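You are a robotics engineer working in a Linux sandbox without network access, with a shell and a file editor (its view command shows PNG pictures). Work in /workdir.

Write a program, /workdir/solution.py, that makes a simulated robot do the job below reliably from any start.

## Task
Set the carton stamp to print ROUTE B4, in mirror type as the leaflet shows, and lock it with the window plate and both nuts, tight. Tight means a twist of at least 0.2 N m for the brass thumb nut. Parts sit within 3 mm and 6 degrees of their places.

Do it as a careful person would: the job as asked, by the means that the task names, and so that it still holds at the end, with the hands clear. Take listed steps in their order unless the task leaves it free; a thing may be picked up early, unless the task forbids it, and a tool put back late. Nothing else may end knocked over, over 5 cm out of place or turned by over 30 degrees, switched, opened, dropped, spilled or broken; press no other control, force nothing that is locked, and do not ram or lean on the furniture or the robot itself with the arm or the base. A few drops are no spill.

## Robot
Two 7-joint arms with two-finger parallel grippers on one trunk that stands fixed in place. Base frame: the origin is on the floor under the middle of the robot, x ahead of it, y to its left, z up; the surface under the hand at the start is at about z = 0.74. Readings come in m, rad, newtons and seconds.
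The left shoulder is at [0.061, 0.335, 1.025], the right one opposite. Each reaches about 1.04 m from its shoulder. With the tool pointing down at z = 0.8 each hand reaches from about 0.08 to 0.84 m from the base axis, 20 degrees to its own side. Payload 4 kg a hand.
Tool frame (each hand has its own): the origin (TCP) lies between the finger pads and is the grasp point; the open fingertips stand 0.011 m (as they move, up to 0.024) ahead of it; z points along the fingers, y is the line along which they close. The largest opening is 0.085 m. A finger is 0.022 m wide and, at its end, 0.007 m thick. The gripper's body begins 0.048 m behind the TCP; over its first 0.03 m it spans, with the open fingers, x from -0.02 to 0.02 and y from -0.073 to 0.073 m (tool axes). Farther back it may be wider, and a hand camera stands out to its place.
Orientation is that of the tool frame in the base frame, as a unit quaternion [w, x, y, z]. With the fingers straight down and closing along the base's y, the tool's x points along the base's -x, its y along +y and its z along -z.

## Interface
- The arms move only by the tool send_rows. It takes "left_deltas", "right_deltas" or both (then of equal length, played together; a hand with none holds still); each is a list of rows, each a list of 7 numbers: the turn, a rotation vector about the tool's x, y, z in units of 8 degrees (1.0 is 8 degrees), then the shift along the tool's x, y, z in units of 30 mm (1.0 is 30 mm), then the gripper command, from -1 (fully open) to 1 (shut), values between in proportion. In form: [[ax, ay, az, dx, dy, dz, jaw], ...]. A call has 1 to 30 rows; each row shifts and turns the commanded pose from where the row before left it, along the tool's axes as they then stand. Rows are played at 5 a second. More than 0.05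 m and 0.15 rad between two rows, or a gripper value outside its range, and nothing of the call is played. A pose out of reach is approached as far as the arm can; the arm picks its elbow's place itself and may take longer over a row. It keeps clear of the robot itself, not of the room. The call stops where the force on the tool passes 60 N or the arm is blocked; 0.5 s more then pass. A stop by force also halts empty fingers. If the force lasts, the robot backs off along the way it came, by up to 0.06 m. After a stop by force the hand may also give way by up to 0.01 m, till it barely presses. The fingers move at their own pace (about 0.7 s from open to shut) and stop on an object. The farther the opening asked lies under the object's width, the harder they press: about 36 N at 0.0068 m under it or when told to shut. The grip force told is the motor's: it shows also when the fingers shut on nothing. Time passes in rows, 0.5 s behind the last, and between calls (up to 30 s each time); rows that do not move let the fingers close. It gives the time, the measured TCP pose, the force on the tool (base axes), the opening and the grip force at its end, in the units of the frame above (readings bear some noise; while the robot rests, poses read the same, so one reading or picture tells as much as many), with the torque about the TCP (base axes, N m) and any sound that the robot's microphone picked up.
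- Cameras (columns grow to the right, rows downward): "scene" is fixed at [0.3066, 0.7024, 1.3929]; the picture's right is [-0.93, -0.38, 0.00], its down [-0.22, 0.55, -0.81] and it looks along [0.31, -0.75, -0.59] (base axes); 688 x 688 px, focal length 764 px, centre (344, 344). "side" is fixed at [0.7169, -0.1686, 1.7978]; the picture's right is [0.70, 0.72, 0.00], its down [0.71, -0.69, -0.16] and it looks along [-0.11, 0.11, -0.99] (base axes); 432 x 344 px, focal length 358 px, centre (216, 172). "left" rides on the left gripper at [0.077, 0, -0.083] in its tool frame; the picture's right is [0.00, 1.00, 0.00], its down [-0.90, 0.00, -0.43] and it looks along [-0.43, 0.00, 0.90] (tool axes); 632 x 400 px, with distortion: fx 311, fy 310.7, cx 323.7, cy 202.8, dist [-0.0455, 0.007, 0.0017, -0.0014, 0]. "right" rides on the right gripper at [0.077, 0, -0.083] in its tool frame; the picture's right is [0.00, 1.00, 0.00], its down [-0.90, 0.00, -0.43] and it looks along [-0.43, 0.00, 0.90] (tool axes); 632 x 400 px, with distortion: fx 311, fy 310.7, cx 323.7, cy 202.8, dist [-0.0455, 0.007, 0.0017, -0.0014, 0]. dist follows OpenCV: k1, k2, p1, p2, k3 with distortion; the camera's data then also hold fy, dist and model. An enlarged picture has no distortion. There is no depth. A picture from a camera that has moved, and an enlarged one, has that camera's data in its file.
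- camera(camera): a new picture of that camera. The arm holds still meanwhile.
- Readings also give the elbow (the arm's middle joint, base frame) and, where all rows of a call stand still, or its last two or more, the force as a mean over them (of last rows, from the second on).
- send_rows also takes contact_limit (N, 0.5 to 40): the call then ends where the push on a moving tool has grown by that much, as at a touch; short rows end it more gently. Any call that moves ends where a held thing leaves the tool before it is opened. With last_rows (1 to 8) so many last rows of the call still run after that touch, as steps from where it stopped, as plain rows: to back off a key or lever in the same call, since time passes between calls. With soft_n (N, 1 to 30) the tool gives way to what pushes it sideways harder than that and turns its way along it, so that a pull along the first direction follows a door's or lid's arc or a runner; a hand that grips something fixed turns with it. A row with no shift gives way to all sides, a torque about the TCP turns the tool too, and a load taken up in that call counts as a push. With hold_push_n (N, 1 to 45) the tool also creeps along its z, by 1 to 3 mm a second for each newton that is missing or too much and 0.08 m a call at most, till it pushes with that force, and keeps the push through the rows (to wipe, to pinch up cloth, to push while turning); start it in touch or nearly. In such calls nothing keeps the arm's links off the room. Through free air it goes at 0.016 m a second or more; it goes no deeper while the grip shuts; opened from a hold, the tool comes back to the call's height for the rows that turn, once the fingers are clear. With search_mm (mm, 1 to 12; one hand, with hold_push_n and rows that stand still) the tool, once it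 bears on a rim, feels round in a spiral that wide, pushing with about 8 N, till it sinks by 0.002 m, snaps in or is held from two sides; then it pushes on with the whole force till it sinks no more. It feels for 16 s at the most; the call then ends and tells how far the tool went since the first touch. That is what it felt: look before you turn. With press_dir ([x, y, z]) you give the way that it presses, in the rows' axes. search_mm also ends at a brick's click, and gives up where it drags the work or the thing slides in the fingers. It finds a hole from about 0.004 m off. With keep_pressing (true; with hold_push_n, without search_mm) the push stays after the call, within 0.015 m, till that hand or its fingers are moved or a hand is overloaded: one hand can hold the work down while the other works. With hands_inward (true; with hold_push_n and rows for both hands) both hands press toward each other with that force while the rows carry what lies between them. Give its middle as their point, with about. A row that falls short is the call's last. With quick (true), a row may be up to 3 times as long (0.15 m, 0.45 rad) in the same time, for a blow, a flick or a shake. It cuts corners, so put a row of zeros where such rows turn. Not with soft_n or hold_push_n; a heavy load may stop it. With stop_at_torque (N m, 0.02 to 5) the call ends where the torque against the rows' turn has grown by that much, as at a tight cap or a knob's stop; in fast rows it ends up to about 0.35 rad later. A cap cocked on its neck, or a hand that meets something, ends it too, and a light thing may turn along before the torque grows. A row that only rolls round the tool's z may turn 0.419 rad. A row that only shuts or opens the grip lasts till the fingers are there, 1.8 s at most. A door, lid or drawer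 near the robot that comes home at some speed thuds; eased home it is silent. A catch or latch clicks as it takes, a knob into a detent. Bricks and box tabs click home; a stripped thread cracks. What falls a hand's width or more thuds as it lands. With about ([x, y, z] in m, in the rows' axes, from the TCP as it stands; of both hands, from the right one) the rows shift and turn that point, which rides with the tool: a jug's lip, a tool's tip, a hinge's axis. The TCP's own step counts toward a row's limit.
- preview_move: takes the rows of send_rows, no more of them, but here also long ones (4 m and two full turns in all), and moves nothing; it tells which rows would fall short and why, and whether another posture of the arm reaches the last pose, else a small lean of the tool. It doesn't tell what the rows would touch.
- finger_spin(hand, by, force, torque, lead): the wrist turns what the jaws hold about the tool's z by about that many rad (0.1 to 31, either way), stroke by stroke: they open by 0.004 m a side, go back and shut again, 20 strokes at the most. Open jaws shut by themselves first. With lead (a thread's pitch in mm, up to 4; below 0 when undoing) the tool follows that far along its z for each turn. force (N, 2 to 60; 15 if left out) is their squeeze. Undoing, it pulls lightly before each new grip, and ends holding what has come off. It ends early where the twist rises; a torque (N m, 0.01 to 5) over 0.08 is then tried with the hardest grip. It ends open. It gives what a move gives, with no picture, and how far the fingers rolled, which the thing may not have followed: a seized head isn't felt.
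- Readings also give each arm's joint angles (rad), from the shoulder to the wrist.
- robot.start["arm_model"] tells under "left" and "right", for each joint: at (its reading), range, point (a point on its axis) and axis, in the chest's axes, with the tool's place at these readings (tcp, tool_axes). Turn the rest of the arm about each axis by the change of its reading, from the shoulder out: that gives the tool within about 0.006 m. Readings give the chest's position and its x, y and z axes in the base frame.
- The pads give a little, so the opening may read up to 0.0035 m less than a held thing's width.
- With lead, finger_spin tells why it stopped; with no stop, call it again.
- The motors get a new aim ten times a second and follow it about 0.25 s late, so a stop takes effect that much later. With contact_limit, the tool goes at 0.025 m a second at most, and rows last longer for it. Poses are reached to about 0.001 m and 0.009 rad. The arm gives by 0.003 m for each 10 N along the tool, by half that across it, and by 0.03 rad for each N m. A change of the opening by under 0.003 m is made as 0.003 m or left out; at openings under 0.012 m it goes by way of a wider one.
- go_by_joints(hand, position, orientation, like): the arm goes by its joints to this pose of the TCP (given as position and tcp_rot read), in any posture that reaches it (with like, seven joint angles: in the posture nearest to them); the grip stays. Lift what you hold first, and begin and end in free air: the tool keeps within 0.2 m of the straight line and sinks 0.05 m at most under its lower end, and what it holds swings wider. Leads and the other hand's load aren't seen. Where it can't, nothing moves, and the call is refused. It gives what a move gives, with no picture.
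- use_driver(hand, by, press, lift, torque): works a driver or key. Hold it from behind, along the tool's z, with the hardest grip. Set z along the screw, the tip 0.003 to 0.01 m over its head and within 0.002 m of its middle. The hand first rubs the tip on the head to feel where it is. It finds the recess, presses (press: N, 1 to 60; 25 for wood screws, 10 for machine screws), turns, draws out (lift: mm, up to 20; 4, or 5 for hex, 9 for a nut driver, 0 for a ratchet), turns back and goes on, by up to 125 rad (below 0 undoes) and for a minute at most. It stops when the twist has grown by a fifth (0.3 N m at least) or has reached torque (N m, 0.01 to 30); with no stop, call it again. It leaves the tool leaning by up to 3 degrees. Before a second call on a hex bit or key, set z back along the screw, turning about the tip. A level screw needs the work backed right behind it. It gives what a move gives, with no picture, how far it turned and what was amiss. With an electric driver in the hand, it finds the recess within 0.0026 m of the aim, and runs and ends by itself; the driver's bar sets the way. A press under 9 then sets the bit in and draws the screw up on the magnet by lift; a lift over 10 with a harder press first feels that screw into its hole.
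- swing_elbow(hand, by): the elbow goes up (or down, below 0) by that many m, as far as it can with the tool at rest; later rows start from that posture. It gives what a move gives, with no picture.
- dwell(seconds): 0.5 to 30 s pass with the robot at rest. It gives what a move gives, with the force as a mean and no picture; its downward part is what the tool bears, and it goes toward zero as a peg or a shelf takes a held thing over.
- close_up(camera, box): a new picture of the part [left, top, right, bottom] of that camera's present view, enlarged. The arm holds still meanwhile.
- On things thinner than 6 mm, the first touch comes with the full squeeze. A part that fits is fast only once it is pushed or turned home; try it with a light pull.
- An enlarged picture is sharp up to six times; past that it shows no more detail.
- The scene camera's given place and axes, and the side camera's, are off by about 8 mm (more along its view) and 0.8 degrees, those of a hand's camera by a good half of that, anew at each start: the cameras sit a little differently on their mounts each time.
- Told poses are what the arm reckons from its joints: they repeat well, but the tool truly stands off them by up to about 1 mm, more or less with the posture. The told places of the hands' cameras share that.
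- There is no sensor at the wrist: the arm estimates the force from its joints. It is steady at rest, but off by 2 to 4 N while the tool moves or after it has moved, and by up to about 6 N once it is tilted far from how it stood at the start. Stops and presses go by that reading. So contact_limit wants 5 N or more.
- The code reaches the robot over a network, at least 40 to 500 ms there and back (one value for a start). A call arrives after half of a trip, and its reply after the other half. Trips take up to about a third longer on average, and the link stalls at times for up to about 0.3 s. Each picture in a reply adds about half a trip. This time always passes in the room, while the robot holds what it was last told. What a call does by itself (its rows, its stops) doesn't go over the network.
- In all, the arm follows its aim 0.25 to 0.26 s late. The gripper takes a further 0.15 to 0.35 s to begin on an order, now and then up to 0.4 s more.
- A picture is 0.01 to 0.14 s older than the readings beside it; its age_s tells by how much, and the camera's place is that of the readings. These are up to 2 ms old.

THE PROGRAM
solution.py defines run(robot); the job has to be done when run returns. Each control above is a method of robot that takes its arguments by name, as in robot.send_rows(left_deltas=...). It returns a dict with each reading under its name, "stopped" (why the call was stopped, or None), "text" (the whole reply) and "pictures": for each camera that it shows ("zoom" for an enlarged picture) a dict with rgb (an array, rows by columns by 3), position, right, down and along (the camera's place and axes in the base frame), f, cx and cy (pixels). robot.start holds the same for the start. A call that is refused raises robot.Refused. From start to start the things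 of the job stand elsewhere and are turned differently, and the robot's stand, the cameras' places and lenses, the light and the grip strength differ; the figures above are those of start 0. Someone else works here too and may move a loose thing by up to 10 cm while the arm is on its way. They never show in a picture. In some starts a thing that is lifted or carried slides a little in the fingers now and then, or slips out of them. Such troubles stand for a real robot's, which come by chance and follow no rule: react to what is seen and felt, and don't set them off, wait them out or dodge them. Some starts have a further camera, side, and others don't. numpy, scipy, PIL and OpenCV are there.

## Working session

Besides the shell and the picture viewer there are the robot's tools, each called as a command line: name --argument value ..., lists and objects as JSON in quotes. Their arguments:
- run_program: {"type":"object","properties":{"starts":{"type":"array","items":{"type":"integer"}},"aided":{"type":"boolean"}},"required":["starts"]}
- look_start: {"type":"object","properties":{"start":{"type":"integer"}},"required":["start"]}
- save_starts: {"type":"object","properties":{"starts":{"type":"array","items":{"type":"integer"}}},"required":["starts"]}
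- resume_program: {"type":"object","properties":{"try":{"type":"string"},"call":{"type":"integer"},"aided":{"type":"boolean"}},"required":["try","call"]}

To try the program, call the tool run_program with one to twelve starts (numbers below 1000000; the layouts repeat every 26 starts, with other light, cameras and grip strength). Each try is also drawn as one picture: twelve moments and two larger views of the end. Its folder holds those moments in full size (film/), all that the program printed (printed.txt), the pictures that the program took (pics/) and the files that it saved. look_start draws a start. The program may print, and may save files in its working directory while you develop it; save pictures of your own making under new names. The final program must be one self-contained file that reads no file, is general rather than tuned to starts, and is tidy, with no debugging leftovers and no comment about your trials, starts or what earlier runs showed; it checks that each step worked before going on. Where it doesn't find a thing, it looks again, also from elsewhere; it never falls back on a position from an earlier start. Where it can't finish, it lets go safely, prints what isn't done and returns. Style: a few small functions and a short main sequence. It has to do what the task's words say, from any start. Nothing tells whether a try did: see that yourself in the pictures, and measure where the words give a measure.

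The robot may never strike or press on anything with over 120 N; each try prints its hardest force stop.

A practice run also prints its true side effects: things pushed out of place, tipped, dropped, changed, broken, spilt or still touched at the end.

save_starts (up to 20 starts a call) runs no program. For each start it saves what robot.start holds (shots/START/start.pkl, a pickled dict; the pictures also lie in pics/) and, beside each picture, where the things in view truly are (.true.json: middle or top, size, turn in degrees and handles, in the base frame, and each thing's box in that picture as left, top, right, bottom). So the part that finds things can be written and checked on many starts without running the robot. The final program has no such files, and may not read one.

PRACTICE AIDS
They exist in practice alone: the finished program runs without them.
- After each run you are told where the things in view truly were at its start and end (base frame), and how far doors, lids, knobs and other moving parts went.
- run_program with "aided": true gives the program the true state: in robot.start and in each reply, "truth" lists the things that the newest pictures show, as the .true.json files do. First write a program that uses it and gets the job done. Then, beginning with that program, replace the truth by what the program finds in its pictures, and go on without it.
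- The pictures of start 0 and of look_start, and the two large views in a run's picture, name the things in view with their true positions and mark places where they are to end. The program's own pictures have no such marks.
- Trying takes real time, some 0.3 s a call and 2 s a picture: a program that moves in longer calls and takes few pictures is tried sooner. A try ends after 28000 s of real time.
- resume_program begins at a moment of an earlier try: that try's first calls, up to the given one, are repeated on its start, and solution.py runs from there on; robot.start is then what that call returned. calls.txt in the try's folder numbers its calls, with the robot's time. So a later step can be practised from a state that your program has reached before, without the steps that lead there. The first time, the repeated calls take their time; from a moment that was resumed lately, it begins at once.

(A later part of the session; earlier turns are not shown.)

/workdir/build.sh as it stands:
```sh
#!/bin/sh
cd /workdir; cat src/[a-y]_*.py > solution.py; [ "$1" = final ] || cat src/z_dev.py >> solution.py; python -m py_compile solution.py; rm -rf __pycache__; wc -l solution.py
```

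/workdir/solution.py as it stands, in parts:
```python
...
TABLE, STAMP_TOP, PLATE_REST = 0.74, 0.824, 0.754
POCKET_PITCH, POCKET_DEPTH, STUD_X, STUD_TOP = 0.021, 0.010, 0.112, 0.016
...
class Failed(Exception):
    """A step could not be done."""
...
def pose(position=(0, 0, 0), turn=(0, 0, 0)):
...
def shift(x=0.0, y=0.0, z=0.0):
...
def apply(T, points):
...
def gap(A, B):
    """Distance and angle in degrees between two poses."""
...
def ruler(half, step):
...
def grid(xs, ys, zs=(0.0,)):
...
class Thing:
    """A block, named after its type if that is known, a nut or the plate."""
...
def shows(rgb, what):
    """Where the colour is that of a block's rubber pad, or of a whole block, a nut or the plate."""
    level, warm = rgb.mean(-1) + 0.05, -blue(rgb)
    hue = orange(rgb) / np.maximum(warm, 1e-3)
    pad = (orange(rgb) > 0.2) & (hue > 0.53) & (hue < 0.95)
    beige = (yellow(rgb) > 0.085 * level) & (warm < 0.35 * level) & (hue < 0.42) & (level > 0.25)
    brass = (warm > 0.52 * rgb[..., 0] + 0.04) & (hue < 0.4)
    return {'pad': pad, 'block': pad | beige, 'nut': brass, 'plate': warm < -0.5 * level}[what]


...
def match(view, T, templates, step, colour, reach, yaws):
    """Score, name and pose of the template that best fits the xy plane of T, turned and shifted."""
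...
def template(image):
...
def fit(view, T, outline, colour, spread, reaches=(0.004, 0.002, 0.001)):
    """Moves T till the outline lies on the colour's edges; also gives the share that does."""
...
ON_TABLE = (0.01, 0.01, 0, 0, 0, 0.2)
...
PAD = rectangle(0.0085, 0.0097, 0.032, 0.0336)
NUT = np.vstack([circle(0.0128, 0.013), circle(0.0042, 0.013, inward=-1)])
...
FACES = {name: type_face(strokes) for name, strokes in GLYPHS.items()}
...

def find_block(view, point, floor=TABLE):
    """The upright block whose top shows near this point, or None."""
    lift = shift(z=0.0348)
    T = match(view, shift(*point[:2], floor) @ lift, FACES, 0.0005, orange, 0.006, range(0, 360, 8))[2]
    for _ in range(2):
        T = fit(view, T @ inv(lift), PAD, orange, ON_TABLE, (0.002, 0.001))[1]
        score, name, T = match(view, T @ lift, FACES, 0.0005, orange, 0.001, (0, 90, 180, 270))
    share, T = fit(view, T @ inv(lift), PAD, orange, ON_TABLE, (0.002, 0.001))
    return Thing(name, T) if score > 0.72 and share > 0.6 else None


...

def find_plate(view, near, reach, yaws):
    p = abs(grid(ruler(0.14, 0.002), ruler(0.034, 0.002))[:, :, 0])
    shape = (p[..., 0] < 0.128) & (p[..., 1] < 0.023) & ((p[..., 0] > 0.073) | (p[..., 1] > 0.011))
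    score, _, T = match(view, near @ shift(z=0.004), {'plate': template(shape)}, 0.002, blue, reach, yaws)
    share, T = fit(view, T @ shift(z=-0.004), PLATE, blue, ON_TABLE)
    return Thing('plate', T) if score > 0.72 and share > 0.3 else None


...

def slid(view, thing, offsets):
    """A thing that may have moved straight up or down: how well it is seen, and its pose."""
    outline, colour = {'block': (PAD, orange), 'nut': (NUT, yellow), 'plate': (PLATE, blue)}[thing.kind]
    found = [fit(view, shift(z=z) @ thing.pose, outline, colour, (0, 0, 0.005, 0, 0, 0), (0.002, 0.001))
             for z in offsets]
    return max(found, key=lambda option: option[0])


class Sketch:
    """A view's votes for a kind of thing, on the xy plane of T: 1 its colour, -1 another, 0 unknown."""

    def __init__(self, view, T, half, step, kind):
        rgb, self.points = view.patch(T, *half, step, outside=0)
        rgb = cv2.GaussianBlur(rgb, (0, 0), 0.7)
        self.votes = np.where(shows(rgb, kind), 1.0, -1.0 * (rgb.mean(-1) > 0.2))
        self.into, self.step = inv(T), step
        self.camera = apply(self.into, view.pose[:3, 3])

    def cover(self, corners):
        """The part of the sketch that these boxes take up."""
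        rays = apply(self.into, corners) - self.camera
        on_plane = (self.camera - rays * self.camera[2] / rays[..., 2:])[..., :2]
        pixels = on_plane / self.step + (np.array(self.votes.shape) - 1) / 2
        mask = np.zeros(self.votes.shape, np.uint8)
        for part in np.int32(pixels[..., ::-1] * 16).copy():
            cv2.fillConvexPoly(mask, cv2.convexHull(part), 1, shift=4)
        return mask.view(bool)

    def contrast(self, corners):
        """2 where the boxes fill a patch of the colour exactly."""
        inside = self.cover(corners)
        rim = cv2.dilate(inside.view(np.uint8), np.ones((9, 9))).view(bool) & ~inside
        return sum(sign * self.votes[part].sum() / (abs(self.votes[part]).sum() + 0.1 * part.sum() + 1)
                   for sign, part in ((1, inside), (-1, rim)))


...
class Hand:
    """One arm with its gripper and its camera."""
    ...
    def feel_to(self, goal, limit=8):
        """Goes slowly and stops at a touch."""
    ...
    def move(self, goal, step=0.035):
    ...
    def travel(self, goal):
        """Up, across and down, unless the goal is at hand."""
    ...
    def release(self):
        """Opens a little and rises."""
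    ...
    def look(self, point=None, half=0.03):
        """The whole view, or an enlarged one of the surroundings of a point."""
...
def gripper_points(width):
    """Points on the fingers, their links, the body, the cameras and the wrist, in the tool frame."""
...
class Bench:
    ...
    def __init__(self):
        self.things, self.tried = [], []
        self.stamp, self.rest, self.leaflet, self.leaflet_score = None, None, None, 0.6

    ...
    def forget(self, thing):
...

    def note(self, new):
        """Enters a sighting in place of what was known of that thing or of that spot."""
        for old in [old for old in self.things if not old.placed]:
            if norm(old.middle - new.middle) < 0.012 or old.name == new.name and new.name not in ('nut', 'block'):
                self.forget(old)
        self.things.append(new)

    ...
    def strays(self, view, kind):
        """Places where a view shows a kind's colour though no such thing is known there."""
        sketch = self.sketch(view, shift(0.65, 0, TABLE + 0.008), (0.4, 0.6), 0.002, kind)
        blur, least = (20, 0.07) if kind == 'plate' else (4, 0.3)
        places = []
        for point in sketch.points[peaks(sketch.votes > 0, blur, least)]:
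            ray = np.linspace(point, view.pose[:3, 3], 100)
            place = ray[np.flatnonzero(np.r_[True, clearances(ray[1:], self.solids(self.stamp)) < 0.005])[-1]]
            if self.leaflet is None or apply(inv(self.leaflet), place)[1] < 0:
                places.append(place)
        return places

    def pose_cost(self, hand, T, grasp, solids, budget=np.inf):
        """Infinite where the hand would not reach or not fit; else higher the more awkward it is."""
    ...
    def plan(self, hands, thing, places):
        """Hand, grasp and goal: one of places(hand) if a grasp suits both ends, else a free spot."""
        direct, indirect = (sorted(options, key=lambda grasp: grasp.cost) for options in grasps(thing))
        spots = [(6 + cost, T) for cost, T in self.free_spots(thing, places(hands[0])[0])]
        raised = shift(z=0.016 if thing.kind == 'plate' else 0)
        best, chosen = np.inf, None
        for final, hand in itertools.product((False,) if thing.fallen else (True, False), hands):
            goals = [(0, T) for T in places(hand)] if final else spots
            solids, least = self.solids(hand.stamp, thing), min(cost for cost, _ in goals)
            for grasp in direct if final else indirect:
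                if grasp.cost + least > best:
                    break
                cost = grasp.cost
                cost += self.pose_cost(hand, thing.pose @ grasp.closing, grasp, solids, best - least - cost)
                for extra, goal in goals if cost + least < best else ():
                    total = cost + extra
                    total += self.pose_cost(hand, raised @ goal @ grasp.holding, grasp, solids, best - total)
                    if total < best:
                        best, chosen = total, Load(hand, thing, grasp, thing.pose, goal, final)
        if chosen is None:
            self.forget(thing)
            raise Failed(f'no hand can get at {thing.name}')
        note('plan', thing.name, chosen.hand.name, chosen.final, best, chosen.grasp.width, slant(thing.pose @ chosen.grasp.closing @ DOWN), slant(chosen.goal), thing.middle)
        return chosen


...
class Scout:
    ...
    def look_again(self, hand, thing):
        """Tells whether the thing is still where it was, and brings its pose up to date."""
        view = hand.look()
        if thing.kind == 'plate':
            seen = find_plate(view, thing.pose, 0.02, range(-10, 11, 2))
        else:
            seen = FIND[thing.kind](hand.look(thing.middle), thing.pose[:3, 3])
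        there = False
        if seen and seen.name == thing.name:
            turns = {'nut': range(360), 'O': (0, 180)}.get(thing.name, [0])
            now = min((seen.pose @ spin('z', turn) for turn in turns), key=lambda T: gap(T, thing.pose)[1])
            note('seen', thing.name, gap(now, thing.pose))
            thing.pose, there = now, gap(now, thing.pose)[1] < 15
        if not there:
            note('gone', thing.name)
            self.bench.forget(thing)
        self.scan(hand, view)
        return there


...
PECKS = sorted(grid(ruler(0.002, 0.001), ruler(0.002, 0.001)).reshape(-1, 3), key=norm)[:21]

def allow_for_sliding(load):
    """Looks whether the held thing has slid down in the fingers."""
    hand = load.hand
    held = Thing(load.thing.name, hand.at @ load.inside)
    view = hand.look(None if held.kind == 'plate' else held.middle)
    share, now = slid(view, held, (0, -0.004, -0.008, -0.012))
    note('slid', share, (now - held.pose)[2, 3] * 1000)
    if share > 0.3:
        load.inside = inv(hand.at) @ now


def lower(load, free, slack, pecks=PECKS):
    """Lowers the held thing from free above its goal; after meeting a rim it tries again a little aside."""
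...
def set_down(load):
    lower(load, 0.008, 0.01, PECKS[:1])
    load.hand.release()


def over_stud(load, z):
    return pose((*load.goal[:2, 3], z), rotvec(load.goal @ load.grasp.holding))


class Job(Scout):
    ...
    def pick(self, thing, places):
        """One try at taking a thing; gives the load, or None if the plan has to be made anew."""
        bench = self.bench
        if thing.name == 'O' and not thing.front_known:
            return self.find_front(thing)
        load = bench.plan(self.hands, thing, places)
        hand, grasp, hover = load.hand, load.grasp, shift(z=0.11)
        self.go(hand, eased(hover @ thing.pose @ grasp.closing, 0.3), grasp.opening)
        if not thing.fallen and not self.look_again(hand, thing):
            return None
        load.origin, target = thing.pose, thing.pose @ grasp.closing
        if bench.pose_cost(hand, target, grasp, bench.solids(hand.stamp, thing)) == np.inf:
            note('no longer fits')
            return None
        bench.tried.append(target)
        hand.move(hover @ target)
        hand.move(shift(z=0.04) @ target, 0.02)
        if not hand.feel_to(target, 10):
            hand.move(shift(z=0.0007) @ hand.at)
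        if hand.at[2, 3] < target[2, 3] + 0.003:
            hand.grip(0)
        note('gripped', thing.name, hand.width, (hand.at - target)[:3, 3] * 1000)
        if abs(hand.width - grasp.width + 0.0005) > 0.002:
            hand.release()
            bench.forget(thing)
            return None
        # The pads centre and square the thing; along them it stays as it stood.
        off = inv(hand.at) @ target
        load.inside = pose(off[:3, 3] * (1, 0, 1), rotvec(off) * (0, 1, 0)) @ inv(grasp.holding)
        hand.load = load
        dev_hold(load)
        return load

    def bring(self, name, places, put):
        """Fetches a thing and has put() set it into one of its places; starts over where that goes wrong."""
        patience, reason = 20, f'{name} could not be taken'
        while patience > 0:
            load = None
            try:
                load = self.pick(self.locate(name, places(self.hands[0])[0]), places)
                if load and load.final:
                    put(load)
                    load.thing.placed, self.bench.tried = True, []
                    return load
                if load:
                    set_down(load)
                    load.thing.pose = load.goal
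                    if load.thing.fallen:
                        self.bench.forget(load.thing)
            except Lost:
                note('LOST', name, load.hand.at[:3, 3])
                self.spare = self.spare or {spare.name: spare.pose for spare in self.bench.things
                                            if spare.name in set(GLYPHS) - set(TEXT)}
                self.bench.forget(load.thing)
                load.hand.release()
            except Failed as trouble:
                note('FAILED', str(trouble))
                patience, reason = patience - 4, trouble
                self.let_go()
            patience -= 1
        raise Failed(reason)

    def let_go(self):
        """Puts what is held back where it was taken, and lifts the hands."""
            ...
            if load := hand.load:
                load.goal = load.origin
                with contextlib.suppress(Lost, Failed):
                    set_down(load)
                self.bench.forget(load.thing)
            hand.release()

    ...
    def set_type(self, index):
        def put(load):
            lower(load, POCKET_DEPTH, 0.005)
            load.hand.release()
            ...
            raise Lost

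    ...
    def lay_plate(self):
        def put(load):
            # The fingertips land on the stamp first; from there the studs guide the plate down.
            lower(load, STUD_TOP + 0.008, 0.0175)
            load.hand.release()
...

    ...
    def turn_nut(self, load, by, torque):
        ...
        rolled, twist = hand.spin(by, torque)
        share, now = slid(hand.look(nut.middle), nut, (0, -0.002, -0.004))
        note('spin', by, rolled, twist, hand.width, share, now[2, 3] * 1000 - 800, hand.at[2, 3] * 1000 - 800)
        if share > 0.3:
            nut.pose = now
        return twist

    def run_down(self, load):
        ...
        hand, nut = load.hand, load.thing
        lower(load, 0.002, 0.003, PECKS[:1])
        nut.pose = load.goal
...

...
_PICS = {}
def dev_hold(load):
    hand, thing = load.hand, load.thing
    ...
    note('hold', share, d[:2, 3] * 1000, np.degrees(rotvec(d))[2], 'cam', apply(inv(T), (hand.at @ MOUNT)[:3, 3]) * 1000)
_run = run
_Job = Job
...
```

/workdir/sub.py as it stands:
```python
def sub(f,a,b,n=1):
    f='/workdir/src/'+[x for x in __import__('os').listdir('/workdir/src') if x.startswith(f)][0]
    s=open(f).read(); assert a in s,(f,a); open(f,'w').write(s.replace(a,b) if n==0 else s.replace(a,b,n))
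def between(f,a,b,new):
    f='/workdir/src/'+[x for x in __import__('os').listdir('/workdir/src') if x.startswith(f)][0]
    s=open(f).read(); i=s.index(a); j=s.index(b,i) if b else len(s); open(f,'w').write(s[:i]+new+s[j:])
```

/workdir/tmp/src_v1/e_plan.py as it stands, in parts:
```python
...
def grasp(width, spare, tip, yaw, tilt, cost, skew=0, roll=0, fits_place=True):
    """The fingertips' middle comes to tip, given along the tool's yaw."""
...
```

View /workdir/m.png

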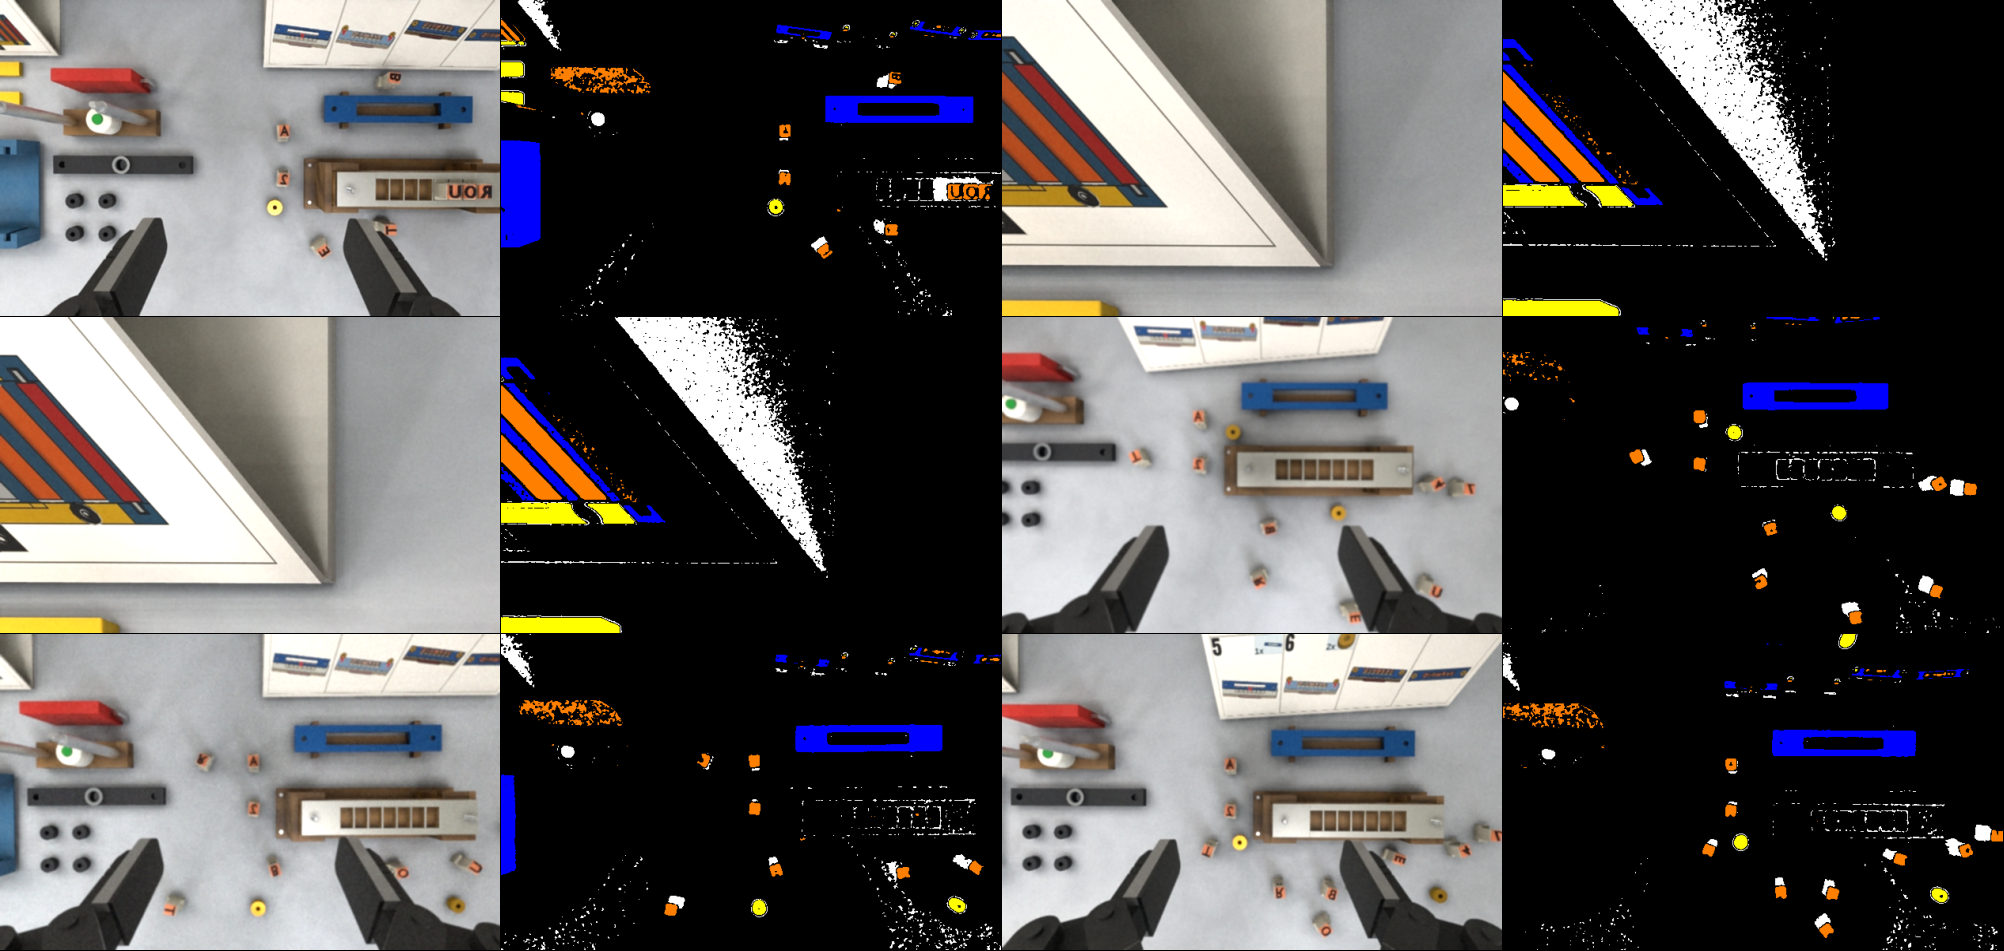

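```bash
cd /workdir; python - <<'EOF'
from sub import *
sub('b','(hue < 0.95)','(hue < 0.85)')
sub('b','(hue < 0.42) & (level > 0.25)','(hue < 0.42) & (hue > -0.3) & (level > 0.25)')
between('c','def find_block(','def find_plate(','''def find_block(view, point, least=0.72):
    """The upright block whose top shows near this point, or None."""
    lift = shift(z=0.0348)
    T = match(view, shift(*point[:2], TABLE) @ lift, FACES, 0.0005, orange, 0.006, range(0, 360, 8))[2]
    for _ in range(2):
        T = fit(view, T @ inv(lift), PAD, orange, ON_TABLE, (0.002, 0.001))[1]
        score, name, T = match(view, T @ lift, FACES, 0.0005, orange, 0.001, (0, 90, 180, 270))
    share, T = fit(view, T @ inv(lift), PAD, orange, ON_TABLE, (0.002, 0.001))
    return Thing(name, T) if score > least and share > 0.6 else None


def find_nut(view, point, least=0.72):
    radius = norm(grid(ruler(0.017, 0.0005), ruler(0.017, 0.0005))[:, :, 0], axis=-1)
    ring = {'nut': template((radius > 0.0042) & (radius < 0.0128))}
    score, _, T = match(view, shift(*point[:2], TABLE + 0.013), ring, 0.0005, yellow, 0.008, [0])
    share, T = fit(view, T @ shift(z=-0.013), NUT, yellow, (0.01, 0.01, 0, 0, 0, 0), (0.002, 0.001))
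    return Thing('nut', T) if score > least and share > 0.6 else None


''')
between('c','def slid(','class Sketch','''def follow_nut(view, T):
    """The pose of a nut that may have gone up or down its stud from T."""
    share, now = max((fit(view, shift(z=z) @ T, NUT, yellow, (0, 0, 0.005, 0, 0, 0), (0.002, 0.001))
                      for z in (0.002, 0, -0.002, -0.004)), key=lambda found: found[0])
    note('follow', share, now[2, 3] * 1000 - 800)
    return now if share > 0.3 else T


''')
sub('f','''        share, now = slid(hand.look(nut.middle), nut, (0, -0.002, -0.004))
        note('spin', by, rolled, twist, hand.width, share, now[2, 3] * 1000 - 800, hand.at[2, 3] * 1000 - 800)
        if share > 0.3:
            nut.pose = now
''','''        note('spin', by, rolled, twist, hand.width, hand.at[2, 3] * 1000 - 800)
        nut.pose = follow_nut(hand.look(nut.middle), nut.pose)
''')
sub('f','hand.look(thing.middle), thing.pose[:3, 3])','hand.look(thing.middle), thing.pose[:3, 3], 0.6)')
between('f','def allow_for_sliding(','def over_stud','''def lower(load, rim, pecks=PECKS):
    """Lowers the held thing to its goal; where it meets the rim above that, it tries again a little aside."""
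    hand, target = load.hand, load.goal @ inv(load.inside)
    # Fingers that reach below the thing land first, and the thing may have slid down between them.
    slack = 0.0065 + np.clip(STAMP_TOP - apply(target, gripper_points(load.grasp.width))[:, 2].min(), 0, 0.012) * (load.goal[2, 3] > STAMP_TOP)
    hand.travel(shift(z=rim + 0.012) @ target)
    for index, peck in enumerate(pecks):
        target = load.goal @ pose(peck) @ inv(load.inside)
        if index:
            hand.move(shift(z=rim + 0.008) @ target, 0.01)
        hand.feel_to(shift(z=-0.014) @ target)
        height = hand.at[2, 3] - target[2, 3]
        note('touch', peck[:2] * 1000, (hand.at - target)[:3, 3] * 1000, slack * 1000)
        if height < -0.008:
            break
        if height < slack:
            return
    raise Failed(f'{load.thing.name} does not go into its place')


def set_down(load):
    with contextlib.suppress(Failed):
        lower(load, 0.008, PECKS[:1])
    load.hand.release()


''')
sub('f','lower(load, POCKET_DEPTH, 0.005)','lower(load, POCKET_DEPTH)')
sub('f','lower(load, STUD_TOP + 0.008, 0.0175)','lower(load, 0.024)')
sub('f','lower(load, 0.002, 0.003, PECKS[:1])','lower(load, 0, PECKS[:1])')
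sub('f','        dev_hold(load)\n','')
sub('f','''        bench.tried.append(target)
''','')
sub('f','''        if not thing.fallen and not self.look_again(hand, thing):
            return None
        load.origin, target = thing.pose, thing.pose @ grasp.closing
''','''        there = thing.fallen or self.look_again(hand, thing)
        load.origin, target = thing.pose, thing.pose @ grasp.closing
        bench.tried.append(target)
''')
sub('f','if bench.pose_cost(hand, target,','if not there or bench.pose_cost(hand, target,')
sub('f',"            note('no longer fits')\n","            note('no longer fits', there)\n")
sub('f','''            note('gone', thing.name)
            self.bench.forget(thing)''','''            note('gone', thing.name)
            self.bench.miss(thing)''')
sub('f','''            hand.release()
            bench.forget(thing)''','''            hand.release()
            bench.miss(thing)''')
sub('f','''                    if load.thing.fallen:
                        self.bench.forget(load.thing)''','''                    if load.thing.fallen:
                        self.bench.miss(load.thing)''')
sub('f','''                self.bench.forget(load.thing)
                load.hand.release()''','''                self.bench.miss(load.thing, load.hand.at[:3, 3])
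                load.hand.release()''')
sub('f','''                load.goal = load.origin
                with contextlib.suppress(Lost, Failed):
                    set_down(load)
                self.bench.forget(load.thing)''','''                load.goal = load.thing.pose = load.origin
                with contextlib.suppress(Lost):
                    set_down(load)
                self.bench.miss(load.thing)''')
sub('f','''                self.bench.forget(thing)
            distance''','''                self.bench.miss(thing)
            distance''')
sub('e','''            self.forget(thing)
            raise''','''            self.miss(thing)
            raise''')
sub('e','self.things, self.tried = [], []','self.things, self.tried, self.trail = [], [], []')
sub('e','''    def note(self, new)''','''    def miss(self, thing, point=None):
        """Forgets a thing whose place is in doubt, but not where to look for it."""
        self.forget(thing)
        self.trail.append(thing.middle if point is None else point)

    def note(self, new)''')
sub('e','''            if self.leaflet is None or apply(inv(self.leaflet), place)[1] < 0:
                places.append(place)
        return places
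''','''            near = any(norm((place - point)[:2]) < 0.3 for point in self.trail)
            if near and (self.leaflet is None or apply(inv(self.leaflet), place)[1] < 0):
                places.append(place)
        return sorted(places, key=lambda place: -norm(place - self.trail[-1]))
''')
sub('e','''though no such thing is known there."""''','''though no such thing is known there; the likeliest last."""''')
between('z','def dev_hold','_run = run','''DROP = {}
_play = Hand.play
_D = {'rng': None, 'load': None, 'left': None, 'done': {}}
def _dropping(self, way, **options):
    load = self.load
    if load is not None and DROP and not options and load.final and self.aim[2, 3] + way[-1][2, 3] > 1.68:
        name = load.thing.name
        if _D['load'] is not load:
            _D['load'], _D['left'] = load, None
            if _D['done'].get(name, 0) < DROP.get(name, 0):
                _D['done'][name] = _D['done'].get(name, 0) + 1
                _D['left'] = _D['rng'].integers(3, 10 + max(int(gap(load.origin, load.goal)[0] / 0.035), int(gap(load.origin, load.goal)[1] / 7)))
        if _D['left'] is not None:
            if _D['left'] < len(way) or way[-1][2, 3] < self.aim[2, 3] - 0.01:
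                k = max(1, min(int(_D['left']), len(way) - 1)); _D['left'] = None; self.load = None
                _play(self, way[:k]); self.jaw = 1 - 2 * (self.width + 0.012) / 0.085; _play(self, (way[k:] + way[-1:] * 4)[:4]); self.jaw = 1
                note('INJECTED', name); raise Lost
            _D['left'] -= len(way)
    return _play(self, way, **options)
Hand.play = _dropping
''')
sub('z','''    try:
        _run(''','''    _D['rng'] = np.random.default_rng(int(abs(robot.start['left_position'][0]) * 1e6))
    try:
        _run(''')
EOF
./build.sh; echo "DROP = dict(R=1,U=1,E=1,B=1,plate=1,nut=1)" >> solution.py
```

```text
1338 solution.py
```

run_program --starts '[6,8,9]' --aided true

```text
start 6: the program ran to its end; ended at 911 s after 444 calls; force stops 0; side effects: none; picture: runs/017_start6/film.png
truly, at the start (base frame, m): letter r block middle [0.581, 0.221, 0.758], turned 132.0 degrees; letter o block middle [0.607, -0.28, 0.758], turned -7.0 degrees; letter u block middle [0.793, -0.282, 0.758], turned 14.0 degrees; letter t block middle [0.686, 0.179, 0.758], turned 10.0 degrees; letter e block middle [0.503, -0.126, 0.758], turned -103.0 degrees; letter b block middle [0.597, 0.137, 0.758], turned -25.0 degrees; figure four block middle [0.556, -0.128, 0.758], turned -155.0 degrees; window plate middle [0.795, -0.08, 0.757], turned -90.0 degrees; brass thumb nut middle [0.413, 0.0, 0.746], turned 167.0 degrees; brass thumb nut middle [0.554, 0.067, 0.746], turned 126.0 degrees; figure two block middle [0.675, 0.12, 0.758], turned -96.0 degrees; carton stamp middle [0.665, -0.08, 0.795], turned -90.0 degrees; figure seven block middle [0.635, -0.34, 0.758], turned -95.0 degrees
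truly, at the end (base frame, m): letter r block middle [0.666, -0.143, 0.832], turned -90.0 degrees; letter o block middle [0.666, -0.122, 0.832], turned -90.0 degrees; letter u block middle [0.716, -0.029, 0.757], turned -124.0 degrees; letter t block middle [0.686, 0.179, 0.758], turned 10.0 degrees; letter e block middle [0.503, -0.126, 0.758], turned -103.0 degrees; letter b block middle [0.597, 0.137, 0.758], turned -25.0 degrees; figure four block middle [0.556, -0.128, 0.758], turned -155.0 degrees; window plate middle [0.795, -0.08, 0.757], turned -90.0 degrees; brass thumb nut middle [0.413, 0.0, 0.746], turned 167.0 degrees; brass thumb nut middle [0.55, 0.075, 0.746], turned 124.0 degrees; black thumb nut middle [0.575, 0.432, 0.746], turned 90.0 degrees; black thumb nut middle [0.575, 0.49, 0.746], turned 90.0 degrees; figure seven block middle [0.635, -0.34, 0.758], turned -95.0 degrees; black thumb nut middle [0.633, 0.432, 0.746], turned 90.0 degrees; black thumb nut middle [0.633, 0.49, 0.746], turned 90.0 degrees; arch beam middle [0.697, 0.403, 0.748], turned -90.0 degrees
Stopped: no hand can get at block. Not done: setting the U, setting the T, setting the E, setting the B, setting the 4, laying the plate, tightening the nuts, tidying up.

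start 8: the program ran to its end; ended at 1219 s after 497 calls; force stops 0; side effects: none; picture: runs/017_start8/film.png
truly, at the start (base frame, m): letter r block middle [0.782, 0.313, 0.758], turned -11.0 degrees; letter o block middle [0.542, 0.093, 0.758], turned -65.0 degrees; letter u block middle [0.584, 0.049, 0.758], turned 79.0 degrees; letter t block middle [0.672, 0.342, 0.758], turned 127.0 degrees; letter e block middle [0.72, -0.131, 0.758], turned -154.0 degrees; letter b block middle [0.583, 0.347, 0.758], turned -103.0 degrees; figure four block middle [0.559, -0.128, 0.758], turned -143.0 degrees; window plate middle [0.795, 0.07, 0.757], turned -90.0 degrees; brass thumb nut middle [0.556, 0.16, 0.746], turned -154.0 degrees; brass thumb nut middle [0.422, 0.016, 0.746], turned 65.0 degrees; carton stamp middle [0.665, 0.07, 0.795], turned -90.0 degrees; figure seven block middle [0.635, -0.19, 0.758], turned -95.0 degrees; figure two block middle [0.675, 0.27, 0.758], turned -96.0 degrees
truly, at the end (base frame, m): letter r block middle [0.665, 0.007, 0.832], turned -91.0 degrees; letter o block middle [0.665, 0.028, 0.832], turned -90.0 degrees; letter u block middle [0.665, 0.049, 0.832], turned -90.0 degrees; letter t block middle [0.665, 0.07, 0.832], turned -90.0 degrees; letter e block middle [0.665, 0.091, 0.832], turned -91.0 degrees; letter b block middle [0.665, 0.113, 0.832], turned -90.0 degrees; figure four block middle [0.665, 0.133, 0.832], turned -90.0 degrees; window plate middle [0.657, 0.071, 0.843], turned -89.0 degrees; brass thumb nut middle [0.556, 0.16, 0.746], turned -154.0 degrees; brass thumb nut middle [0.422, 0.016, 0.746], turned 65.0 degrees; black thumb nut middle [0.575, 0.582, 0.746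], turned 90.0 degrees; figure two block middle [0.675, 0.27, 0.758], turned -96.0 degrees; black thumb nut middle [0.633, 0.582, 0.746], turned 90.0 degrees; figure seven block middle [0.635, -0.19, 0.758], turned -95.0 degrees; black thumb nut middle [0.575, 0.64, 0.746], turned 90.0 degrees; arch beam middle [0.697, 0.553, 0.748], turned -90.0 degrees
Stopped: no hand can get at plate. Not done: laying the plate, tightening the nuts, tidying up.

start 9: the program ran to its end; ended at 647 s after 350 calls; force stops 1, the hardest at 65 N; side effects: none; picture: runs/017_start9/film.png
truly, at the start (base frame, m): letter r block middle [0.798, 0.211, 0.758], turned -103.0 degrees; letter o block middle [0.591, -0.362, 0.758], turned -168.0 degrees; letter u block middle [0.7, -0.292, 0.758], turned -169.0 degrees; letter t block middle [0.59, 0.202, 0.758], turned 102.0 degrees; letter e block middle [0.492, -0.247, 0.758], turned -91.0 degrees; letter b block middle [0.564, -0.204, 0.758], turned -8.0 degrees; figure four block middle [0.605, -0.155, 0.758], turned 176.0 degrees; window plate middle [0.795, -0.076, 0.757], turned -88.0 degrees; brass thumb nut middle [0.519, 0.006, 0.746], turned 95.0 degrees; brass thumb nut middle [0.492, 0.056, 0.746], turned 71.0 degrees; figure seven block middle [0.635, -0.34, 0.758], turned -95.0 degrees; carton stamp middle [0.665, -0.08, 0.795], turned -90.0 degrees; figure two block middle [0.675, 0.12, 0.758], turned -96.0 degrees
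truly, at the end (base frame, m): letter r block middle [0.665, -0.142, 0.832], turned -90.0 degrees; letter o block middle [0.664, -0.121, 0.832], turned -90.0 degrees; letter u block middle [0.665, -0.101, 0.832], turned -90.0 degrees; letter t block middle [0.665, -0.079, 0.832], turned -90.0 degrees; letter e block middle [0.489, -0.244, 0.758], turned -90.0 degrees; letter b block middle [0.564, -0.204, 0.758], turned -8.0 degrees; figure four block middle [0.605, -0.155, 0.758], turned 176.0 degrees; window plate middle [0.795, -0.076, 0.757], turned -88.0 degrees; brass thumb nut middle [0.519, 0.006, 0.746], turned 95.0 degrees; brass thumb nut middle [0.492, 0.056, 0.746], turned 71.0 degrees; figure seven block middle [0.635, -0.34, 0.758], turned -95.0 degrees; carton stamp middle [0.665, -0.079, 0.795], turned -90.0 degrees; figure two block middle [0.675, 0.12, 0.758], turned -96.0 degrees
Stopped: the left hand did not get where it was sent (out of reach). Not done: setting the E, setting the B, setting the 4, laying the plate, tightening the nuts, tidying up.
```

```bash
cd /workdir; for s in 6 8 9; do echo == $s; grep -v -e ' seen ' -e ' set ' -e label runs/017_start$s/dev.txt | cut -c1-140 | head -75; done
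```

```text
== 6
#60 t84 plan R left True 1.719 0.02 18 0 [0.58  0.223 0.758]
#70 t102 gripped R 0.0201 [ 0.6 -0.1  0.1]
#73 t110 INJECTED R
#73 t110 LOST R [ 0.643 -0.036  0.93 ]
#82 t116 strays R ([0.586 0.088 0.748] [ 0.682 -0.13   0.826])
#89 t136 fallen block 0.5949 [ 0.656 -0.094  0.807] 52.22
#96 t160 fallen block 1.18 [0.589 0.094 0.754] 106.1
#96 t160 plan block left False 16.16 0.018 1.72 106.1 [0.589 0.094 0.754]
#104 t187 gripped block 0.0205 [ 0.   0.4 -0.3]
#116 t198 strays R ([0.588 0.09  0.748])
#123 t220 fallen block 1.293 [0.59  0.095 0.754] 101.4
#123 t220 plan block right False 16.76 0.018 10.65 101.4 [0.59  0.095 0.754]
#130 t242 gripped block 0.0211 [-0.1  0.5 -0.1]
#139 t254 strays R ([ 0.682 -0.13   0.826] [ 0.684 -0.105  0.826] [0.59  0.092 0.748])
#147 t277 fallen block 1.245 [0.592 0.094 0.753] 103.1
#147 t277 plan block left False 19.42 0.018 24.42 103.1 [0.592 0.094 0.753]
#155 t305 gripped block 0.0205 [ 1.1 -0.2 -0. ]
#165 t315 strays R ([ 0.682 -0.128  0.826] [0.592 0.09  0.748])
#172 t337 fallen block 1.344 [0.594 0.096 0.753] 97.93
#172 t337 plan block right False 20.78 0.02 33.78 90 [0.594 0.096 0.753]
#179 t354 gripped block 0 [1.  0.7 2.7]
#189 t367 strays R ([ 0.684 -0.146  0.826] [0.6   0.086 0.748])
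#197 t391 fallen block 1.291 [0.603 0.09  0.754] 102.7
#197 t391 plan block left False 16.55 0.018 5.329 102.7 [0.603 0.09  0.754]
#205 t418 gripped block 0 [-0.1  0.2 -0.3]
#217 t428 strays R ([ 0.682 -0.127  0.826] [0.584 0.06  0.748])
#224 t450 fallen block 1.372 [0.586 0.064 0.751] 100.7
#224 t450 plan block right False 15.67 0.036 10.75 90 [0.586 0.064 0.751]
#231 t470 gripped block 0.0372 [ 0.1 -0.6 -0.2]
#233 t474 STOP send_rows row 6 (right hand): the held thing left the tool; the commanded pose is now the measured o
#233 t474 LOST R [0.533 0.087 0.931]
#245 t489 strays R ()
#248 t492 strays R ([ 0.636 -0.11   0.825] [ 0.55  -0.016  0.748] [ 0.635 -0.039  0.825])
#254 t510 fallen block 0 [0.691 0.    0.858] 54.43
#261 t529 fallen block 1.46 [ 0.549 -0.018  0.751] 96.96
#261 t529 plan block right False 13.09 0.02 18.5 90 [ 0.549 -0.018  0.751]
#269 t554 gripped block 0.0205 [-1.2  0.1  0.5]
#273 t565 touch [0. 0.] [-0.3  0.9  3.2] 6.5
#282 t577 strays R ()
#288 t580 strays R ([ 0.635 -0.044  0.825] [ 0.506 -0.042  0.748])
#294 t597 fallen block 1.365 [ 0.504 -0.04   0.753] 76.21
#294 t597 plan block left False 10.16 0.02 48.01 0 [ 0.504 -0.04   0.753]
#302 t623 gripped block 0.0201 [-0.265 -0.098  0.774]
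#306 t635 touch [0. 0.] [-0.7 -0.3  0. ] 6.5
#316 t645 strays R ()
#319 t648 strays R ([ 0.635 -0.099  0.825])
#319 t648 plan R right True 0.07984 0.02 0 0 [ 0.52  -0.042  0.758]
#329 t667 gripped R 0.0201 [-0.1  0.  -0.1]
#333 t676 touch [0. 0.] [ 0.2 -0.3  0. ] 6.5
#342 t691 plan O right True 1.71 0.02 6 0 [ 0.607 -0.279  0.758]
#352 t714 gripped O 0.0201 [0.3 0.  0.4]
#356 t724 touch [0. 0.] [ 0.6 -0.3  0. ] 6.5
#361 t730 plan U right True 3.607 0.02 18 0 [ 0.793 -0.282  0.758]
#370 t746 gripped U 0.0201 [-0.2  0.1 -0.4]
#373 t753 INJECTED U
#373 t753 LOST U [ 0.683 -0.119  0.929]
#382 t765 strays U ([ 0.72  -0.038  0.748])
#391 t790 fallen block 1.52 [ 0.714 -0.028  0.758] 81.24
#391 t790 FAILED no hand can get at block
#401 t802 strays U ([ 0.72  -0.038  0.748])
#409 t825 fallen block 1.484 [ 0.714 -0.029  0.758] 82.37
#409 t825 FAILED no hand can get at block
#419 t837 strays U ([ 0.72  -0.038  0.748])
#427 t861 fallen block 1.531 [ 0.714 -0.028  0.757] 83.21
#427 t861 FAILED no hand can get at block
#435 t879 strays U ([ 0.72  -0.038  0.748])
#443 t903 fallen block 1.496 [ 0.714 -0.028  0.757] 83.71
#443 t903 FAILED no hand can get at block
== 8
#54 t103 plan R left True 3.106 0.02 18 0 [0.782 0.312 0.758]
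#64 t126 gripped R 0.02 [-0.001  0.199  0.914]
#67 t132 INJECTED R
#67 t132 LOST R [0.71  0.134 0.93 ]
#72 t139 strays R ([0.794 0.236 0.748])
#78 t158 fallen block 1.505 [0.791 0.232 0.75 ] 91.91
#78 t158 plan block right False 18.62 0.02 36.96 0 [0.791 0.232 0.75 ]
#86 t187 gripped block 0.0209 [ 0.6 -0.9 -0.2]
#90 t200 touch [0. 0.] [ 0.5 -0.6  2.7] 6.5
#95 t213 strays R ()
#98 t216 strays R ()
#98 t216 plan R left True 0.04184 0.02 0 0 [ 0.52  -0.024  0.758]
#107 t235 gripped R 0.02 [-0.3  0.2  0.3]
#111 t244 touch [0. 0.] [0.3 0.1 0.1] 6.5
#120 t255 plan O left True 0.9075 0.02 6 0 [0.543 0.093 0.758]
#129 t275 gripped O 0.02 [-0.1 -0.   0.5]
#133 t285 touch [0. 0.] [-0.3 -0.   2.2] 6.5
#138 t293 plan U left True 3.891 0.02 18 0 [0.584 0.048 0.758]
#147 t310 gripped U 0.02 [-0.4 -0.9  0.6]
#150 t318 INJECTED U
#150 t318 LOST U [0.625 0.049 0.93 ]
#156 t324 strays U ([ 0.566 -0.102  0.748])
#163 t345 fallen block 1.462 [ 0.573 -0.093  0.752] 78.31
#163 t345 plan block left False 13.03 0.02 24 0 [ 0.573 -0.093  0.752]
#170 t371 gripped block 0.02 [-0.5  0.5  0.1]
#175 t389 touch [0. 0.] [0.3 0.1 1.6] 6.5
#180 t402 strays U ()
#183 t405 strays U ()
#183 t405 plan U left True 0.9103 0.02 6 0 [ 0.54  -0.02   0.758]
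#192 t424 gripped U 0.02 [-0.2 -0.3  0.4]
#196 t433 touch [0. 0.] [0.3 0.  1.3] 6.5
#200 t440 plan T left True 2.739 0.02 12 0 [0.673 0.342 0.758]
#210 t458 gripped T 0.02 [0.7 0.2 0.2]
#214 t471 touch [0. 0.] [ 0.5 -0.3  0.2] 6.5
#219 t479 plan E right True 4.976 0.02 12 0 [ 0.72  -0.131  0.758]
#229 t503 gripped E 0.02 [ 0.   0.8 -0.2]
#232 t509 INJECTED E
#232 t509 LOST E [ 0.69  -0.02   0.931]
#237 t519 strays E ([ 0.732 -0.098  0.748])
#243 t539 fallen block 1.477 [ 0.731 -0.091  0.751] 84.69
#243 t539 plan block left False 19.36 0.03 24.86 90 [ 0.731 -0.091  0.751]
#249 t559 gripped block 0.0436 [ 0.7 -0.2  3.8]
#254 t568 strays E ([ 0.732 -0.098  0.748])
#260 t588 fallen block 1.478 [ 0.73 -0.09  0.75] 87.64
#260 t588 plan block left False 25.36 0.03 24.64 90 [ 0.73 -0.09  0.75]
#266 t608 gripped block 0.0431 [ 0.6 -0.6  4.2]
#271 t617 strays E ([ 0.734 -0.098  0.748])
#277 t636 fallen block 1.471 [ 0.73  -0.09   0.751] 86.6
#277 t636 plan block left False 31.1 0.03 25.06 90 [ 0.73  -0.09   0.751]
#284 t658 gripped block 0.0429 [ 1.2 -0.6  5.8]
#290 t668 strays E ([ 0.732 -0.098  0.748])
#296 t688 fallen block 1.49 [ 0.731 -0.09   0.751] 85.83
#296 t688 plan block right False 36.65 0.03 5.347 90 [ 0.731 -0.09   0.751]
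#305 t717 gripped block 0.0304 [ 0.3  0.4 -0.9]
#309 t728 touch [0. 0.] [0.4 0.5 2.6] 6.5
#315 t741 strays E ([0.506 0.026 0.748])
#322 t760 fallen block 1.472 [0.507 0.029 0.752] 92.65
#322 t760 plan block right False 14.22 0.036 6.558 90 [0.507 0.029 0.752]
#330 t788 gripped block 0.0361 [ 0.89  -0.487  0.736]
#334 t798 touch [0. 0.] [-0.1 -0.   7.1] 6.5
#340 t811 strays E ([0.506 0.014 0.748])
#347 t831 fallen block 1.44 [0.505 0.016 0.752] 77.18
#347 t831 plan block left False 10.27 0.02 48 0 [0.505 0.016 0.752]
#355 t859 gripped block 0.02 [ 0.3 -0.3  0.7]
#359 t872 touch [0. 0.] [-0.2  0.1  0.7] 6.5
#364 t884 strays E ()
#367 t887 strays E ()
#367 t887 plan E left True 1.56 0.02 6 0 [ 0.539 -0.02   0.758]
#376 t907 gripped E 0.02 [0.4 0.1 0.5]
#380 t921 touch [0. 0.] [ 0.6 -0.   0.1] 6.5
#385 t928 plan B left True 1.628 0.02 0 0 [0.584 0.347 0.758]
#394 t950 gripped B 0.02 [-0.7 -0.6 -1.3]
#396 t953 INJECTED B
#396 t953 LOST B [0.584 0.35  0.911]
#401 t964 strays B ()
== 9
#59 t92 plan R left False 8.09 0.018 18 0 [0.797 0.212 0.758]
#69 t114 gripped R 0.018 [ 0.2  0.2 -0.1]
#73 t125 touch [0. 0.] [ 0.9 -0.9  0. ] 6.5
#75 t129 plan R right True 0.07393 0.02 0 0 [ 0.46  -0.08   0.758]
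#85 t149 gripped R 0.02 [0.3 0.1 0.3]
#87 t152 INJECTED R
#87 t152 LOST R [ 0.46 -0.08  0.93]
#98 t163 strays R ([ 0.54  -0.174  0.748])
#105 t184 fallen block 1.529 [ 0.544 -0.164  0.75 ] 87.99
#105 t184 plan block left False 11.36 0.02 42.38 0 [ 0.544 -0.164  0.75 ]
#112 t206 gripped block 0.0205 [-0.5 -0.7  0.7]
#116 t221 touch [0. 0.] [-0.049 -0.22   0.703] 6.5
#126 t232 strays R ()
#129 t236 strays R ([ 0.635 -0.112  0.828])
#129 t236 plan R left True 0.9079 0.02 18 0 [ 0.458 -0.081  0.758]
#138 t254 gripped R 0.02 [-0.   0.1  0.3]
#142 t264 touch [0. 0.] [ 0.6  0.3 -0.4] 6.5
#151 t278 plan O right True 2.895 0.02 0 0 [ 0.59  -0.361  0.758]
#162 t302 gripped O 0.02 [ 0.4 -0.5 -0.9]
#166 t312 touch [0. 0.] [-0.2 -0.4  2.2] 6.5
#171 t319 plan U right True 4.633 0.02 18 0 [ 0.7   -0.291  0.758]
#180 t335 gripped U 0.02 [-0.  -0.5  0.1]
#182 t338 INJECTED U
#182 t338 LOST U [ 0.699 -0.291  0.93 ]
#190 t348 strays U ()
#192 t352 strays U ()
#196 t363 strays U ([ 0.77  -0.322  0.748])
#202 t378 fallen block 1.529 [ 0.766 -0.323  0.748] 90.01
#202 t378 plan block right False 14.44 0.036 6 90 [ 0.766 -0.323  0.748]
#209 t395 gripped block 0.036 [0.097 0.312 0.753]
#213 t406 touch [0. 0.] [1.4 0.2 3.3] 6.5
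#222 t417 strays U ()
#224 t421 strays U ([ 0.635 -0.038  0.828] [ 0.448 -0.082  0.748])
#230 t437 fallen block 1.502 [ 0.443 -0.08   0.751] 81.84
#230 t437 plan block left False 11.24 0.02 42.01 0 [ 0.443 -0.08   0.751]
#238 t465 gripped block 0.02 [0.4 0.2 0.5]
#242 t477 touch [0. 0.] [-0.1 -0.3  1.5] 6.5
#251 t489 strays U ()
#254 t493 strays U ()
#254 t493 plan U right True 1.732 0.02 6 0 [ 0.46  -0.081  0.758]
#264 t513 gripped U 0.02 [0.6 0.1 0.6]
#268 t525 touch [0. 0.] [ 0.3 -0.5 -0.1] 6.5
#272 t531 plan T right True 1.961 0.02 12 0 [0.589 0.203 0.758]
#284 t548 gripped T 0.02 [ 1.1  0.  -0.8]
#288 t562 touch [0. 0.] [ 0.  -0.1  3.6] 6.5
#293 t568 plan E right True 0.9072 0.02 6 0 [ 0.49  -0.247  0.758]
#302 t583 gripped E 0.02 [-0.6  0.5  0.2]
#304 t586 INJECTED E
#304 t586 LOST E [ 0.492 -0.239  0.912]
#313 t595 strays E ([ 0.49  -0.242  0.748])
#316 t603 FAILED the left hand did not get where it was sent (out of reach)
#323 t608 strays E ([ 0.492 -0.242  0.748])
#326 t616 FAILED the left hand did not get where it was sent (out of reach)
#333 t621 strays E ([ 0.49  -0.242  0.748])
#336 t629 FAILED the left hand did not get where it was sent (out of reach)
#343 t634 strays E ([ 0.492 -0.242  0.748])
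#346 t642 FAILED the left hand did not get where it was sent (out of reach)
#347 t644 STOP send_rows row 5 (right hand): the force on the tool passed its limit at 65 N (the readings are from 
```

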